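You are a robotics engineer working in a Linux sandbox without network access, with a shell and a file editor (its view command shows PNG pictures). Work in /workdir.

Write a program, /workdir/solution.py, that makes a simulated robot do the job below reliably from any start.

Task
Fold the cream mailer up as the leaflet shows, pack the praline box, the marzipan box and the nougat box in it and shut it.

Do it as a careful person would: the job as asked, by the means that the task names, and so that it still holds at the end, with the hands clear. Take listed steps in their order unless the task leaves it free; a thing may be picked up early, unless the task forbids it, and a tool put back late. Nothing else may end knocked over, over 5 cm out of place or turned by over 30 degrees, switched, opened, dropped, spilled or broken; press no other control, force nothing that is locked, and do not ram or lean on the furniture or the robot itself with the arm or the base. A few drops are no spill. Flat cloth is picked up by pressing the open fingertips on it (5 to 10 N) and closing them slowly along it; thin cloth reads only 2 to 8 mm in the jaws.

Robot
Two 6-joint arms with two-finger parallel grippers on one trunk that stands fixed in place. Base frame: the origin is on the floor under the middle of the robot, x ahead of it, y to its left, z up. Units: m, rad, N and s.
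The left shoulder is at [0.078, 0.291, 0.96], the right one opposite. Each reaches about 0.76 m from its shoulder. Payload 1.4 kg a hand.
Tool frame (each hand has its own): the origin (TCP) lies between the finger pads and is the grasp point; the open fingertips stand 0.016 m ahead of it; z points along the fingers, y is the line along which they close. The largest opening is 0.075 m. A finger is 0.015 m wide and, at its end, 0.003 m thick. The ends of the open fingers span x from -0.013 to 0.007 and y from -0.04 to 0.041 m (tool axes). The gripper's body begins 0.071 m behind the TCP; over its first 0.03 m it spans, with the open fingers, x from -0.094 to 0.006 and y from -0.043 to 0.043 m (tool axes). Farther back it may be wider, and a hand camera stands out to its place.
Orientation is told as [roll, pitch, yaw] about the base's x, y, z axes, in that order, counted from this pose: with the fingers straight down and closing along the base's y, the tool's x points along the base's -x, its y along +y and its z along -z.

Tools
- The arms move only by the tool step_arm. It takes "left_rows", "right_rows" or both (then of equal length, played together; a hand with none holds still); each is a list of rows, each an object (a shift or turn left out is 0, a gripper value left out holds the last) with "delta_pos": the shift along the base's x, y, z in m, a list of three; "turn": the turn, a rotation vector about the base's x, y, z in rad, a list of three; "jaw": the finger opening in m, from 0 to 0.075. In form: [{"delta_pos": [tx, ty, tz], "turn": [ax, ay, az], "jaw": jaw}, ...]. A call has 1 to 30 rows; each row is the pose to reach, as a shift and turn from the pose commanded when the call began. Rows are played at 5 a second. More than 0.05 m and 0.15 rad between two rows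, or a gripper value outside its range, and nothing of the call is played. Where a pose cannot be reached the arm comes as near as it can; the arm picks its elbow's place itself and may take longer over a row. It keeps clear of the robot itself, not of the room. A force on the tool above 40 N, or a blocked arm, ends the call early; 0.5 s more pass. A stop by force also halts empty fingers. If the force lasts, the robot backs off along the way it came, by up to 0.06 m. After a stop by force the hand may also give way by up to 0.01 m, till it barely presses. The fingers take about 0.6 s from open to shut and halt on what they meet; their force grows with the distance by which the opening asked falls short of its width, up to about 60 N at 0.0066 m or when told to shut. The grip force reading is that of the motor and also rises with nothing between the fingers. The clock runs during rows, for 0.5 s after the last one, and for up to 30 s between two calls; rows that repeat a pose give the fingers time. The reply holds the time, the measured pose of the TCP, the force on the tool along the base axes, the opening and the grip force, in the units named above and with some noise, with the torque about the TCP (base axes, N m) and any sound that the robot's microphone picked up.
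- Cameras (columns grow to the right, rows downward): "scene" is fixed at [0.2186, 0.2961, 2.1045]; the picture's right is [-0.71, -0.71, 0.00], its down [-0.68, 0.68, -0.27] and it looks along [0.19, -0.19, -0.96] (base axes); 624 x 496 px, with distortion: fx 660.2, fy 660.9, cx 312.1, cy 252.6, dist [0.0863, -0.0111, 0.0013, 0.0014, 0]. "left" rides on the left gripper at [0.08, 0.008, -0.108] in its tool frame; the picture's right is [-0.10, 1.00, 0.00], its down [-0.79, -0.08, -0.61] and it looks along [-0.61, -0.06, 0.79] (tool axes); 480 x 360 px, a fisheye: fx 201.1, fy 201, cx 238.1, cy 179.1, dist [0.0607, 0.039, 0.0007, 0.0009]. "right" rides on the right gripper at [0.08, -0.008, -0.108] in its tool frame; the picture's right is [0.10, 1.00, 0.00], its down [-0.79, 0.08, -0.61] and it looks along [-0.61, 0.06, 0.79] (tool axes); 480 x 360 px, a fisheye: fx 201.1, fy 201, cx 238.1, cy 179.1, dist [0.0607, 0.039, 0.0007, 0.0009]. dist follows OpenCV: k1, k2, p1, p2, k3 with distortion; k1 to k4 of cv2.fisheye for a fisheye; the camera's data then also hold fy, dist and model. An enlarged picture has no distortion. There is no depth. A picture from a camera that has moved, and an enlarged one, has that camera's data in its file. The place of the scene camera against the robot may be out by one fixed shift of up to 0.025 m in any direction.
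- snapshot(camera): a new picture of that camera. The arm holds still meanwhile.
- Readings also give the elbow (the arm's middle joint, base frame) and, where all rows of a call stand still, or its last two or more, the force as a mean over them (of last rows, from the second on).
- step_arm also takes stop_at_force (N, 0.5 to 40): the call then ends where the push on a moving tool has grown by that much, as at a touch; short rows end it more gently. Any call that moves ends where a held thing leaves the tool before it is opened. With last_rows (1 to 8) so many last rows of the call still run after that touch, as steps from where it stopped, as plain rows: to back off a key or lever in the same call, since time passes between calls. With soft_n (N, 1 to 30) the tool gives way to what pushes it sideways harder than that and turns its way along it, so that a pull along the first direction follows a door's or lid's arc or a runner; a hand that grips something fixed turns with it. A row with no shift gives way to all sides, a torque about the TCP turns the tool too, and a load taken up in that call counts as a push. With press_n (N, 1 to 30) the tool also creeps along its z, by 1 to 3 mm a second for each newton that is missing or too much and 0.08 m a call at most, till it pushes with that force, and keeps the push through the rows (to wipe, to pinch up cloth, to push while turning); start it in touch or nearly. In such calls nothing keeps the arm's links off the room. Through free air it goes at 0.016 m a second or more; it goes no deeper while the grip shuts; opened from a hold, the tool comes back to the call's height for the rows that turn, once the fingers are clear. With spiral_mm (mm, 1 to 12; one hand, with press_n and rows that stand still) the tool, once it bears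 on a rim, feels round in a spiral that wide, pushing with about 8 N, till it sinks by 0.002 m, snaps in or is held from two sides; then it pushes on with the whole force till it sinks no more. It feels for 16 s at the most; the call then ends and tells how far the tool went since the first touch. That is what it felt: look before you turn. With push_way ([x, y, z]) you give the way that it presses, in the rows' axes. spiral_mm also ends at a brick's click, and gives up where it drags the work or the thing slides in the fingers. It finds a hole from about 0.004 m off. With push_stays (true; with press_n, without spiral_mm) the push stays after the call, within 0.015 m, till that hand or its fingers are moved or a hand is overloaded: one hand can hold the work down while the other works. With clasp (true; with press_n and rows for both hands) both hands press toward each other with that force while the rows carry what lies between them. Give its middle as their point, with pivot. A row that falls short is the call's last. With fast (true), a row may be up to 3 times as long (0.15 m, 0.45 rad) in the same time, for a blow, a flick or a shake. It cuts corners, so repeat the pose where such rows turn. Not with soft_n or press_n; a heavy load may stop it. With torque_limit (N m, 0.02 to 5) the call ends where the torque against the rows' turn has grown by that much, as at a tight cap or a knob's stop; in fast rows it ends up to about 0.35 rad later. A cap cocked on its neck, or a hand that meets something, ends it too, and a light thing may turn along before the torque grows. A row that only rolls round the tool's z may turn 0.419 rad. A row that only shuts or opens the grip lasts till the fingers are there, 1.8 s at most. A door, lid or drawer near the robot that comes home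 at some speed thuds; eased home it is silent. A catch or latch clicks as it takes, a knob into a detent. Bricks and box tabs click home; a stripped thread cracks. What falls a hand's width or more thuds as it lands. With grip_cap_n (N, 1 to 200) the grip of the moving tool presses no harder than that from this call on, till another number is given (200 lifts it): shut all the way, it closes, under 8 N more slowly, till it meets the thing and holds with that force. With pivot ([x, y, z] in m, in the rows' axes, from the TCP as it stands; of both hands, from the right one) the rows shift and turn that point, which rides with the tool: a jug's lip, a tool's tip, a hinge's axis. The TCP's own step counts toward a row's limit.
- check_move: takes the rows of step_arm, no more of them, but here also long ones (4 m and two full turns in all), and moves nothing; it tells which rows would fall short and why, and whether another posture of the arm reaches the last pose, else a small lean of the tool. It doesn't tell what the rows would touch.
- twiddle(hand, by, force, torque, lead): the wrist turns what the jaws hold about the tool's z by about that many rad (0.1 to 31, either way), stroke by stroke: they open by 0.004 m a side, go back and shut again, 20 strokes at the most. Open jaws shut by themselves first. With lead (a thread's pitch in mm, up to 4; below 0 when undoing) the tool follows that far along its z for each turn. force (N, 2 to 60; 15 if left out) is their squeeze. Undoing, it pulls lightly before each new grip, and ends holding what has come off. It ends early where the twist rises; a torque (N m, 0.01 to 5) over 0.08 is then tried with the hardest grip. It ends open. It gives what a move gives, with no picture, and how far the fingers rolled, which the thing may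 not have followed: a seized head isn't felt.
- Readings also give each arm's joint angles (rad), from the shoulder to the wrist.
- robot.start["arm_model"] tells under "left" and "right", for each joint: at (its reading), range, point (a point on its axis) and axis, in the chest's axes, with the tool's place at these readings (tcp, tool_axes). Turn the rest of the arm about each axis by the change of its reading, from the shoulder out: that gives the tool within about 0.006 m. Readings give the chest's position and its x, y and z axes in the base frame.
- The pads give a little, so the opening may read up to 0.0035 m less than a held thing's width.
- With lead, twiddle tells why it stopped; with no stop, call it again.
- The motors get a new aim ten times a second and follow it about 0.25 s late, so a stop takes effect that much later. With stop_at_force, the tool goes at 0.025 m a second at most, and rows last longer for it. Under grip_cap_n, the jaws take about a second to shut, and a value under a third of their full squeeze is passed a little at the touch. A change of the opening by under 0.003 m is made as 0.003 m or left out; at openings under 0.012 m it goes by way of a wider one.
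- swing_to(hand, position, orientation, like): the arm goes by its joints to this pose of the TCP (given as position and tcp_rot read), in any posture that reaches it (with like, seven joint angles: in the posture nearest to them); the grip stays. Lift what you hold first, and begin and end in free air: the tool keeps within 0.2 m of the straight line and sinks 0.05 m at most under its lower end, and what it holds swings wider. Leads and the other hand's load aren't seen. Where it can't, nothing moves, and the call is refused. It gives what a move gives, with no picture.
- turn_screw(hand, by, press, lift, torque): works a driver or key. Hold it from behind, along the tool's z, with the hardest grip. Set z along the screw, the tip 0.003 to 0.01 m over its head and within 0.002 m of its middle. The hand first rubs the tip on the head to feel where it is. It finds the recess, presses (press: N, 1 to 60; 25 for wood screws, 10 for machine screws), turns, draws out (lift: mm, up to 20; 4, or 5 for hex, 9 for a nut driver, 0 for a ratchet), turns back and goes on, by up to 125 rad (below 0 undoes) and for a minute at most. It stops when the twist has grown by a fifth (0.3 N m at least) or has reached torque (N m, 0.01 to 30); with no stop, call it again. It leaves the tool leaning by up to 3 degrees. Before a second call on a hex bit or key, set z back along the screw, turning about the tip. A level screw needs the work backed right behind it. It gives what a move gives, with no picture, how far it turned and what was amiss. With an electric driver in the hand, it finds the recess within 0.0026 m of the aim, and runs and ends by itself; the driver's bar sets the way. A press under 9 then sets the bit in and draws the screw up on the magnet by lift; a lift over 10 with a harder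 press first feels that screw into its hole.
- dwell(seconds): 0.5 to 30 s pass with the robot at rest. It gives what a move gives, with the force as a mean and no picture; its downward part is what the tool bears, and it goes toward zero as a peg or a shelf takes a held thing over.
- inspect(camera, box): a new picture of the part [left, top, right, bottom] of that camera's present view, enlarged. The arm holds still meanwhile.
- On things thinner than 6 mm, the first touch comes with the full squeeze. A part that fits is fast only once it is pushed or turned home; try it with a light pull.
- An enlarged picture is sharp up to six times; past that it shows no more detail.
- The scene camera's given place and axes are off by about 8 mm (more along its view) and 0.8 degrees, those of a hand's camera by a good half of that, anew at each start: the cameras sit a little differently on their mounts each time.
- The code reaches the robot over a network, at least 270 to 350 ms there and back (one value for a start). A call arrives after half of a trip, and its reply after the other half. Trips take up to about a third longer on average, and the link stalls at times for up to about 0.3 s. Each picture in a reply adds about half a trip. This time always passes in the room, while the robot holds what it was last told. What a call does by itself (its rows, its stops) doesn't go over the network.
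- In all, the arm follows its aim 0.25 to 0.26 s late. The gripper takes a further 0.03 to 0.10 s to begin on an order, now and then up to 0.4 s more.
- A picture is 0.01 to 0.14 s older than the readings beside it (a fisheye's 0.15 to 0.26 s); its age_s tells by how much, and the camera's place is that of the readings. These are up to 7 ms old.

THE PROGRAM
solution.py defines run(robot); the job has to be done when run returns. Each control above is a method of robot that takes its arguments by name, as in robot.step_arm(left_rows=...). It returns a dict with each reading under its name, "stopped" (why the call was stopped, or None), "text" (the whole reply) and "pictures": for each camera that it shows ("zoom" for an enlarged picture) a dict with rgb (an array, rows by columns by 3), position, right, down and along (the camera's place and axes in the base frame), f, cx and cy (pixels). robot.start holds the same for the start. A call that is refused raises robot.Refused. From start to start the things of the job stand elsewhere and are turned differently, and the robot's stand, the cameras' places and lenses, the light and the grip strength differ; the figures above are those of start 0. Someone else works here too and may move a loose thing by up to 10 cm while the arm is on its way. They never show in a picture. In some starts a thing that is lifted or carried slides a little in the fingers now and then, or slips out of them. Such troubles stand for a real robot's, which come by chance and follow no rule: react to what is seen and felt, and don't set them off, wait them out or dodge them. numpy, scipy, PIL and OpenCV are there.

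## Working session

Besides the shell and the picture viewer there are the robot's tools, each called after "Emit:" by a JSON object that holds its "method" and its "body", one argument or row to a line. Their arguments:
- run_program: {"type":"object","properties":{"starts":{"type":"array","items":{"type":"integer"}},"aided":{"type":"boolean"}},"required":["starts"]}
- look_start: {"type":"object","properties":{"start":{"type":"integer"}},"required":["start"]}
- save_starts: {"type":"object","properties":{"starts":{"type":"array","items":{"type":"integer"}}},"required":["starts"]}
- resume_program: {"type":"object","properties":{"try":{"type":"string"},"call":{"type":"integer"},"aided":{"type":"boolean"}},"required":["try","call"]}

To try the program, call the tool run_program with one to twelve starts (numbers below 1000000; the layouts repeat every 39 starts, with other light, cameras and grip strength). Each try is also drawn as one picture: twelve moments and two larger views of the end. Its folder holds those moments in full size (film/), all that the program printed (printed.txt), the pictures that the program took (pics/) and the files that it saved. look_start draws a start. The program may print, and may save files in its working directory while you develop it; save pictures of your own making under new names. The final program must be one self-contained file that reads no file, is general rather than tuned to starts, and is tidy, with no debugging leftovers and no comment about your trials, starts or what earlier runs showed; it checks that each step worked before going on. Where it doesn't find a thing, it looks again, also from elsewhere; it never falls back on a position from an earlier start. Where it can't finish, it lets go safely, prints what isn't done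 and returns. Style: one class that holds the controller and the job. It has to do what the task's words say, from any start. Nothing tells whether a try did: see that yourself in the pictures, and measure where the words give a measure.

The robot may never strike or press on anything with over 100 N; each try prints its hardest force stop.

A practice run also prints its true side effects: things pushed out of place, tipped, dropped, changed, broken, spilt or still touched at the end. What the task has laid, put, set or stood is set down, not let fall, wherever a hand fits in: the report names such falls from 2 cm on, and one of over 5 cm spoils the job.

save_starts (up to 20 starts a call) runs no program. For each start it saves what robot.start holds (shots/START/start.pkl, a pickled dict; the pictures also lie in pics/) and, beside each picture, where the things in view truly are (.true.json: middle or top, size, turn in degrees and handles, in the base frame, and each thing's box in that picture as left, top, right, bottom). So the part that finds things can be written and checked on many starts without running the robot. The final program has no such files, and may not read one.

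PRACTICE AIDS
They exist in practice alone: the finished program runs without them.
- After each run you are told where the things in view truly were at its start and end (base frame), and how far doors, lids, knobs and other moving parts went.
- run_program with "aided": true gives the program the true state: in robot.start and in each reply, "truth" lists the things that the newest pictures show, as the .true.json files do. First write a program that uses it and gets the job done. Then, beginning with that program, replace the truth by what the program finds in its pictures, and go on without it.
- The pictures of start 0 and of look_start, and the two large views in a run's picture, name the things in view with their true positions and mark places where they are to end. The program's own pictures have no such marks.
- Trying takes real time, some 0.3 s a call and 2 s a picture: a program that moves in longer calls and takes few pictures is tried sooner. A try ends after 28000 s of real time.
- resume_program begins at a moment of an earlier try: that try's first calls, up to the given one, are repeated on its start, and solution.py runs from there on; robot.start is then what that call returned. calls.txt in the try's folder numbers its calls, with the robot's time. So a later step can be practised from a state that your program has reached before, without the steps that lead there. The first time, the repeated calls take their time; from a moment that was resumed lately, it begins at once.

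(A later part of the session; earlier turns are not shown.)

```bash
cd /workdir; cat dev/build.py
```

```text
"""self-contained dev solution: job.py + logging subclass"""
job=open('/workdir/dev/job.py').read(); exp=open('/workdir/dev/exp.py').read()
exp=exp.replace("sys.path.insert(0,'/workdir/dev')\n",'').replace('from job import *\n','').replace('import job\n','')
tail='''
def run(robot):
    global MOST_TRIES
    cv2.setNumThreads(1); out=sys.stdout; sys.stdout=open('out.txt','w',buffering=1); MOST_TRIES=4; X.limit=%d
    try:
        if 'arm_model' not in robot.start or robot.start.get('clock',1)>0.5:
            spec=open('/workdir/dev/resume.txt').read().split('\\n')
            name,call=spec[0].split(); J=X(robot,(name,int(call))); J.tries=Counter(); X.limit=1e9; exec('\\n'.join(spec[1:]))
            print('LEFT',J.work())
        else:
            J=X(robot); J.do()
        print('END',J.reading['clock'])
    except SystemExit: print('CUT')
    except Exception:
        import traceback; traceback.print_exc(file=sys.stdout)
    sys.stdout=out
'''
import sys
open('/workdir/solution.py','w').write('import os\nos.environ["OMP_NUM_THREADS"]="1"\n'+job+'\n\n'+exp+tail%(int(sys.argv[1]) if len(sys.argv)>1 else 1900))
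```

```bash
cd /workdir && sed -n '1,80p;269,572p' dev/job.py
```

```text
"""Fold the mailer as its leaflet shows, pack the three treat boxes and shut it."""
import re
from collections import Counter
from contextlib import suppress
from functools import cache
from itertools import product, takewhile

import cv2
import numpy as np
from scipy.spatial import cKDTree
from scipy.spatial.transform import Rotation, Slerp

HANDS = ("left", "right")
TABLE = 0.72
UP = np.array([0.0, 0.0, 1.0])
TIP = np.array([0.0, 0.0, 0.016])
DOWNWARD = np.diag([-1.0, 1.0, -1.0])
JOINTS = [0, 1, 3, 4, 5, 6]
STIFFNESS = np.array([80.0, 80.0, 80.0, 12.0, 10.0, 10.0])
FRICTION_LAG = np.array([4.0, 13.0, 8.0, 10.0, 9.0, 7.0]) * 1e-3
UNSEEN_GIVE = np.array([0.0, 0.0, 0.0, 0.01, 0.01, 0.01])
STRAIN = 0.15
STRAIGHT_ELBOW = 0.25
HALF_CARD = 0.0015
OTHER = {"left": "right", "right": "left"}
SIGN = {"left": -1, "right": 1}
SIDE = (" outer", " top", " inner")
EARS = (" front ear", " back ear")
OPEN = 0.03
FLOOR_SPOTS = sorted(product((0, -30, 30, -60, 60), (0, -22, 22, -34, -42)), key=lambda spot: np.hypot(*spot))
HOLD_WAYS = sorted(product((0, -30, 30, -60, 60, -90, 90, -120, 120), (0, 12, -12, 23, -23, 33, -33), (0, -10, -20, -30, 10)),
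                   key=lambda way: np.hypot(*way[1:]))
# Rolling a side up: its three creases' angles, the finger's distance down the inner wall, the hand's lean.
SIDE_ROLL = ((14, 3, 3, 47, 55), (40, 8, 8, 46, 50), (65, 8, 8, 44, 44), (90, 12, 8, 42, 35), (90, 44, 13, 42, 24),
             (90, 74, 14, 42, 12), (90, 86, 30, 42, 6), (90, 90, 50, 43, 2), (90, 88, 72, 45, 0))
# How far backward a crease can rest, and how far forward.
LEAST_ANGLES = {"tuck": -15, "wing": -30, "lid": -48, "back ear": -55}
MOST_ANGLE = 1.85
ELASTIC = 11.0
KEPT = 0.6
SLIP = 0.45
YIELD = 18.0
TUCK_YIELD = 30.0
EAR_PEAK = 156.0
WING_UP = 92.0
TIPPED = 12.0
PAST_UPRIGHT = 98.0
LIFTED = 56.0
TOP_SPOTS = [(81, -8), (78, 16), (83, -22), (80, 24), (77, -14)]
DRAG_GRIP = 10.0
SWAY = 99.0
# Leading the back wall over: its angle, and those of the lid, the wing and the ears that the table bends.
BACK_COURSE = ((35, 0, 25, 0), (70, 0, 5, 0), (100, 0, 0, 0), (134, -34, -8, 0), (162, -62, -15, -75))
# The lid's flaps: the least angle at which each goes into the box, and how far it is swung over.
FLAPS = {"tuck": (52, 124), "left wing": (83, 165), "right wing": (83, 158)}
PUSH_SPOTS = {"front ear": (126, -87), "back ear": (126, 87), "back": (75, 90), "wing": (123, 170), "tuck": (-25, 266)}
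MOST_TRIES = 6
ROOMY = 12.0
HOOK = 32.0
TUCKED = 115.0
SETTLE = 28
CAUGHT = 66.0
TREATS = {"praline box": (0.020, 0.037, 0.0095), "marzipan box": (0.020, 0.038, 0.0085), "nougat box": (0.019, 0.036, 0.0085)}
# Where each box is to lie across the mailer's floor, and how far to the right of that it is lowered.
SLOT = {"praline box": (-42, 0), "marzipan box": (2, 6), "nougat box": (44, 6)}
# The least by which each treat's box is greener or redder than the card.
TINTS = {"praline box": -0.24, "marzipan box": -0.24, "nougat box": 0.05}
GENTLE = 10.0
GRIP_HEIGHT = 0.008
BOARD = 0.01
# Ways to look at something: distance, lean back, lean outward, turn about the fingers.
PARKS = [(0.26, 12, 38), (0.28, 0, 32), (0.28, 26, 44)]
SURVEY_WAYS = [(0.24, 0, 10, 0), (0.17, 8, 8, 0), (0.13, 15, 20, 70), (0.13, 25, -10, -35), (0.14, 15, 45, 0)]
LOOKOUTS = [(0.25, 0.52, 0), (0.32, 0.2, 0), (0.4, 0.1, 14)]
VIAS = [(0, 0.1, 0.24), (-0.06, 0.2, 0.2), (-0.08, 0.1, 0.3)]
SEARCH_SPOTS = [(0.47, -0.22), (0.36, -0.24), (0.58, -0.2), (0.45, -0.05), (0.3, -0.14), (0.47, -0.36), (0.42, 0.12)]

g=lambda v:','.join(f'{x:.0f}' for x in v)


class Setback(Exception):
    """A step cannot go on as planned."""


class MailerJob:
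    def __init__(self, robot):
        self.robot = robot
        self.reading = robot.start
        self.state = np.zeros(FOLD.stop)
        self.cov = np.diag(np.r_[ARM_SPREAD, ARM_SPREAD, 1.0, 1.0, 1.0, np.full(len(NAMES), 1e-4)] ** 2)
        self.chain, self.mount, self.lens = {}, {}, {}
        self.sent, self.last, self.jaw, self.trim = {}, {}, {}, {}
        self.blocks = {"platform": PLATFORM}
        self.rests = dict.fromkeys(NAMES, 0.0)
        self.held, self.carried, self.cargo = {}, None, None
        self.table_edge = 0.31
        self.wood = {}
        self.latched, self.laid, self.packed, self.clicks = set(), set(), set(), 0
        self.tries, self.stumbles, self.stood, self.daring = Counter(), 0, 0.0, 0.0
        self.seen = np.zeros(len(NAMES))
        self.lag = {hand: np.array([FRICTION_LAG, FRICTION_LAG]) for hand in HANDS}
        for hand in HANDS:
            self.learn_arm(hand)
            self.resync(hand)

    # ---- the arms ----

    def learn_arm(self, hand):
        start = self.robot.start
        model, picture = start["arm_model"][hand], start["pictures"][hand]
        chest = np.array(start["chest position"])
        self.chain[hand] = dict(
            at=np.array(model["at"])[JOINTS], limits=np.array(model["range"])[JOINTS],
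            points=np.array(model["point"])[JOINTS] + chest, axes=unit(np.array(model["axis"])[JOINTS]),
            tcp=np.array(model["tcp"]) + chest, tool=turn(turn_of(np.array(model["tool_axes"]).T)),
            rest=np.array([0.6 if hand == "left" else -0.6, 0.5, 1.2, 0.8, 1.57, 0.0]))
        self.chain[hand]["limits"][2, 0] = STRAIGHT_ELBOW
        place, axes = self.read_pose(hand)
        camera = np.c_[picture["right"], picture["down"], picture["along"]]
        self.mount[hand] = self.lens[hand] = (axes.T @ (picture["position"] - place), turn(turn_of(axes.T @ camera)))

    def read_pose(self, hand):
        axes = Rotation.from_euler("xyz", self.reading[hand + "_tcp_rot"]).as_matrix() @ DOWNWARD
        return np.array(self.reading[hand + "_position"]), axes

    def read_joints(self, hand):
        guess = np.array(self.reading[hand + "_joint angles"])[JOINTS]
        return self.inverse(hand, *self.read_pose(hand), guess)[0]

    def forward(self, hand, q):
        chain = self.chain[hand]
        rots, shifts = linked(chain["axes"], chain["points"], q - chain["at"], range(-1, 5))
        points, axes = ((rots @ chain[key][..., None])[..., 0] for key in ("points", "axes"))
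        return rots[-1] @ chain["tcp"] + shifts[-1], rots[-1] @ chain["tool"], points + shifts, axes

    def inverse(self, hand, place, axes, q):
        limits = self.chain[hand]["limits"]
        for _ in range(40):
            here, rot, points, hinges = self.forward(hand, q)
            error = np.concatenate([place - here, 0.2 * cv2.Rodrigues(axes @ rot.T)[0].ravel()])
            if np.abs(error).max() < 1e-5:
                break
            jac = np.concatenate([np.cross(hinges, here - points), 0.2 * hinges], 1).T
            step = jac.T @ np.linalg.solve(jac @ jac.T + 1e-5 * np.eye(6), error)
            q = np.clip(q + step * min(1, 0.4 / np.abs(step).max()), limits[:, 0] - 0.1, limits[:, 1] + 0.1)
        return q, np.linalg.norm(error)

    def sag(self, hand, q):
        """How far the wrist hangs under the hand's weight without its motors telling."""
        place, axes, points, hinges = self.forward(hand, q)
        return UNSEEN_GIVE * (np.cross(hinges, place + axes @ (-0.03, 0, -0.12) - points) @ (-11 * UP))

    def true_pose(self, hand, q, state=None):
        errors = (self.state if state is None else state)[ARM[hand]]
        place, axes = self.forward(hand, q + errors[:6] + self.sag(hand, q))[:2]
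        base, tilt = self.chain[hand]["points"][0], turn(errors[9:12])
        tip = base + tilt @ (place + axes @ TIP - base) + errors[6:9] + errors[18:]
        axes = turn(errors[15:18]) @ tilt @ axes
        return tip - axes @ TIP, axes

    def joints_for(self, hand, place, axes, guess):
        """The readings at which the tool truly has this pose, and whether the arm gets there."""
        errors, limits = self.state[ARM[hand]], self.chain[hand]["limits"]
        base, tilt = self.chain[hand]["points"][0], turn(errors[9:12])
        tip = base + tilt.T @ (place + axes @ TIP - errors[6:9] - errors[18:] - base)
        axes = tilt.T @ turn(-errors[15:18]) @ axes
        q, miss = self.inverse(hand, tip - axes @ TIP, axes, guess + errors[:6])
        q = q - errors[:6] - self.sag(hand, q)
        return q, miss < 1e-3 and (q > limits[:, 0] + 0.02).all() and (q < limits[:, 1] - 0.02).all()

    def pose(self, hand):
        return self.true_pose(hand, self.read_joints(hand))

    def resync(self, hand):
        self.last[hand] = dict(q=self.read_joints(hand), jaw=self.reading[hand + "_width"], at=TIP, load=np.zeros(6),
                               way=np.zeros(6), strain=STRAIN)
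        self.jaw[hand], self.trim[hand] = self.last[hand]["jaw"], np.zeros(6)

    def anchor(self, hand):
        """Command the pose that is read, so that it is known what the next rows count from."""
        reading, pose = self.reading, self.read_pose(hand)
        with suppress(self.robot.Refused):
            self.reading = self.robot.swing_to(hand=hand, position=reading[hand + "_position"], orientation=reading[hand + "_tcp_rot"],
                                               like=reading[hand + "_joint angles"])
        self.sent[hand], self.jaw[hand] = pose, -1.0

    def plan(self, hand, aims, pace):
        """Rows of joint readings that lead through the aims: straight lines, or by the joints for a swing."""
        rows = [self.last[hand]]
        for aim in aims:
            old = rows[-1]
            place, axes = self.true_pose(hand, old["q"])
            at, load, jaw = aim.get("at", TIP), aim.get("load", np.zeros(6)), aim.get("jaw", old["jaw"])
            start, strain = place + axes @ at, old.get("strain", STRAIN)
            end, twist = aim.get("point", start), turn_of(aim.get("axes", axes) @ axes.T)
            step = aim.get("pace", pace) / 1000
            count = max(np.linalg.norm(end - start) / step, np.linalg.norm(twist) / min(0.11, 0.03 + 4 * step),
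                        np.linalg.norm((load - old["load"])[:3]) / 3, aim.get("rows", 1))
            if aim.get("swing"):
                goal = self.reach(hand, end - aim["axes"] @ at, aim["axes"], self.chain[hand]["rest"])
                count = max(count, np.abs(goal - old["q"]) @ (14, 14, 10, 5, 5, 3) / 1.5, np.abs(goal - old["q"]).max() * 10)
            count = int(np.ceil(count - 1e-6))
            parts = np.arange(1, count + 1) / count
            if aim is aims[-1] and np.linalg.norm(end - start) / count > 0.007:
                parts = np.r_[parts[:-1], 1 - 0.4 / count, 1 - 0.12 / count, 1]
            for part in parts:
                if aim.get("swing"):
                    q = old["q"] + part * (goal - old["q"])
                else:
                    rot = turn(twist * part) @ axes
                    q = self.reach(hand, start + (end - start) * part - rot @ at, rot, rows[-1]["q"])
                rows.append(dict(q=q, at=at, load=old["load"] + (load - old["load"]) * part, folds=aim.get("folds", {}),
                                 jaw=old["jaw"] + (jaw - old["jaw"]) * part if aim.get("ease") else jaw,
                                 strain=strain + (aim.get("strain", STRAIN) - strain) * part,
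                                 way=np.clip(rows[-1]["way"] + (q - rows[-1]["q"]) / 0.0015, -1, 1)))
        return rows

    def reach(self, hand, place, axes, guess):
        """The readings for this pose, or for one that falls a few millimetres short of it."""
        q, possible = self.joints_for(hand, place, axes, guess)
        if not possible:
            q = np.clip(q, *(self.chain[hand]["limits"] + (0.02, -0.02)).T)
            nearest, rot = self.true_pose(hand, q)
            if np.linalg.norm(np.r_[nearest - place, 0.1 * turn_of(rot @ axes.T)]) > 0.01:
                raise Setback(f"the {hand} hand cannot reach {np.round(place, 3)}")
        return q

    def leverage(self, hand, row):
        """How the row's tool point shifts and turns with each joint."""
        place, axes, points, hinges = self.forward(hand, row["q"])
        return np.c_[np.cross(hinges, place + axes @ row["at"] - points), hinges]

    def give(self, hand, row):
        """How far beyond the row's readings the soft joints have to be sent to push with its load."""
        give = self.leverage(hand, row) @ row["load"] / STIFFNESS
        return give / max(1, np.abs(give).max() / row.get("strain", STRAIN))

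    def command(self, hand, row):
        """The pose to ask for so that the joints come to the row's readings and push with its load."""
        q = row["q"] + self.give(hand, row) + row["way"] * np.where(row["way"] > 0, *self.lag[hand]) + self.trim[hand]
        limits = self.chain[hand]["limits"]
        return self.forward(hand, np.clip(q, limits[:, 0] + 0.01, limits[:, 1] - 0.01))[:2]

    def force(self, hand):
        """The force that the tool exerts, from how far the joints stay behind their command."""
        row, q = self.last[hand], self.read_joints(hand)
        behind = self.inverse(hand, *self.sent[hand], q)[0] - q - row["way"] * np.where(row["way"] > 0, *self.lag[hand])
        weight = 1 / FRICTION_LAG
        return np.linalg.lstsq(self.leverage(hand, dict(row, q=q))[:, :3] * (weight / STIFFNESS)[:, None], behind * weight)[0]

    def move(self, ways, pace=30, trimmed=False, cap=200):
        """Play each hand's aims; pace is the longest step of a row in mm, cap the hardest grip in N."""
        plans = {hand: self.plan(hand, aims, pace) for hand, aims in ways.items()}
        length = max(map(len, plans.values()))
        for hand, rows in plans.items():
            rows += rows[-1:] * (length + 1 - len(rows))
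            self.trim[hand] = self.trim[hand] * trimmed
        orders = [{hand: (*self.command(hand, rows[i]), rows[i]) for hand, rows in plans.items()} for i in range(1, length + 1)]
        self.stumbles = 0
        while orders:
            orders = self.play(orders, cap)

    def travel(self, ways):
        """Move through free air, and learn from where the joints come to rest how much they stick."""
        before = {hand: self.last[hand]["q"] for hand in ways}
        self.move(ways)
        for hand in ways:
            row = self.last[hand]
            short = (row["q"] - self.read_joints(hand)) * row["way"]
            for j in np.flatnonzero(((row["q"] - before[hand]) * row["way"] > 0.04) & (np.abs(row["way"]) == 1)):
                shares = (0.4, 0.2) if row["way"][j] > 0 else (0.2, 0.4)
                self.lag[hand][:, j] = np.clip(self.lag[hand][:, j] + np.multiply(shares, np.clip(short[j], -0.01, 0.01)), 0, 0.03)

    def correct(self, hand, firm=None):
        """Trim the commands by what the joints fall short, except along a firm contact. Gives the miss in mm."""
        row = self.last[hand]
        short, lever = row["q"] - self.read_joints(hand), self.leverage(hand, row)[:, :3]
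        if firm is not None:
            torque = lever @ firm
            short -= torque / STIFFNESS * (torque @ short) / (torque @ (torque / STIFFNESS))
        self.trim[hand] = np.clip(self.trim[hand] + short, -3 / STIFFNESS - 0.01, 3 / STIFFNESS + 0.01)
        return np.linalg.norm(short @ lever) * 1000

    def steer(self, hand, aims, chunk=3, pace=8, within=2.0, tries=3, trimmed=False, cap=200):
        """Lead one hand through the aims in short stretches, correcting it by its readings."""
        for first in range(0, len(aims), chunk):
            stretch = aims[first:first + chunk]
            partner = {OTHER[hand]: [aim["partner"] for aim in stretch]} if "partner" in stretch[0] else {}
            self.move({hand: stretch} | partner, pace, trimmed or first > 0, cap)
            miss = self.correct(hand, stretch[-1].get("firm"))
        for _ in range(tries):
            if miss < within:
                break
            self.move({hand: [dict(aims[-1], swing=False, rows=1)]}, pace, True, cap)
            miss = self.correct(hand, aims[-1].get("firm"))

    def cut_up(self, orders):
        """Steps through the ordered poses that are short enough for a row, each with the number of orders done by then."""
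        poses = self.sent
        for done, order in enumerate(orders):
            gaps = {hand: (place - poses[hand][0], turn_of(axes @ poses[hand][1].T)) for hand, (place, axes, _) in order.items()}
            parts = 1 + int(max(max(np.linalg.norm(shift) / 0.046, np.linalg.norm(twist) / 0.14) for shift, twist in gaps.values()))
            for part in np.arange(1, parts + 1) / parts:
                yield done + int(part), {hand: (poses[hand][0] + part * shift, turn(part * twist) @ poses[hand][1], order[hand][2])
                                         for hand, (shift, twist) in gaps.items()}
            poses = order

    def play(self, orders, cap):
        """Make one call of the orders, and give those that are left."""
        steps, calls = list(self.cut_up(orders[:30]))[:30], {}
        for hand in orders[0]:
            (origin, basis), calls[hand + "_rows"] = self.sent[hand], []
            for place, axes, row in (step[hand] for _, step in steps):
                order = dict(delta_pos=(place - origin).tolist(), turn=turn_of(axes @ basis.T).tolist())
                if abs(row["jaw"] - self.jaw[hand]) >= 0.003:
                    order["jaw"] = self.jaw[hand] = float(row["jaw"])
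                calls[hand + "_rows"].append(order)
                self.sent[hand], self.last[hand] = (place, axes), dict(row, folds={})
                self.set_folds(row.get("folds", {}))
        try:
            self.reading = self.robot.step_arm(**calls, grip_cap_n=GENTLE if self.carried else cap)
        except self.robot.Refused as refusal:
            self.reading = dict(self.reading, text="", stopped=str(refusal))
        self.clicks += self.reading["text"].count("click")
        stop = self.reading["stopped"]
        halted = [hand for hand in HANDS if stop or f"{hand} hand out of reach" in self.reading["text"]]
        if not halted:
            return orders[steps[-1][0]:]
        idle, row = {hand: (*self.sent[hand], self.last[hand]) for hand in HANDS}, self.harmless(stop or "")
        for hand in halted:
            self.anchor(hand)
        self.stumbles += 1
        if row and self.stumbles < 4:
            print('   stumble', stop[:70])
            return [idle | order for order in orders[min(max(1, steps[min(row, len(steps)) - 1][0]), len(orders) - 1):]]
        for hand in halted:
            self.resync(hand)
        raise Setback(stop or f"the {halted[0]} hand fell short")

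    def harmless(self, stop):
        """The row at which a call stopped, if only card slid out of idle fingers or a hand met what it was to press on."""
        row, hand, why = (re.findall(r"row (\d+) \((\w+) hand\): the (held|arm)", stop) or [(0, "left", "")])[0]
        if why == "held":
            return int(row) * (hand not in self.held and not self.carried)
        return int(row) * (self.last[hand]["load"][2] < -5)

    # ---- the mailer's own frame: mm, u to its right, v toward its lid, heights above the table ----

    def fold(self, name):
        return float(np.degrees(self.state[FOLD][NAMES.index(name)]))

    def set_folds(self, folds):
        for name, angle in folds.items():
            self.state[FOLD][NAMES.index(name)] = np.radians(angle)

    def basis(self):
        return turn(UP * self.state[PLACE][2])

    def world(self, point):
        return np.r_[self.state[PLACE][:2], TABLE] + self.basis() @ point / 1000

    def local(self, point):
        return (point - np.r_[self.state[PLACE][:2], TABLE]) @ self.basis() * 1000

    @staticmethod
    def attitude(heading=0.0, lean_u=0.0, lean_v=0.0):
        """Fingers down with the camera in front, turned by the heading, then the wrist leant toward u and v."""
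        down = np.array([[0.0, -1.0, 0.0], [-1.0, 0.0, 0.0], [0.0, 0.0, -1.0]])
        return turn(np.radians([-lean_v, lean_u, 0])) @ turn(UP * np.radians(heading)) @ down

    def aim(self, point, axes=None, jaw=None, force=(0, 0, 0), torque=(0, 0, 0), at=(0, 0, 16), **more):
        """A waypoint: the tool's point `at` is to be at this point and exert this force and torque."""
        basis = self.basis()
        more.update(point=self.world(point), at=np.array(at) / 1000, load=np.r_[basis @ force, basis @ torque])
        if axes is not None:
            more["axes"] = basis @ axes
        if "firm" in more:
            more["firm"] = basis @ more["firm"]
        if jaw is not None:
            more["jaw"] = jaw / 1000
        return more

    # ---- seeing ----
```

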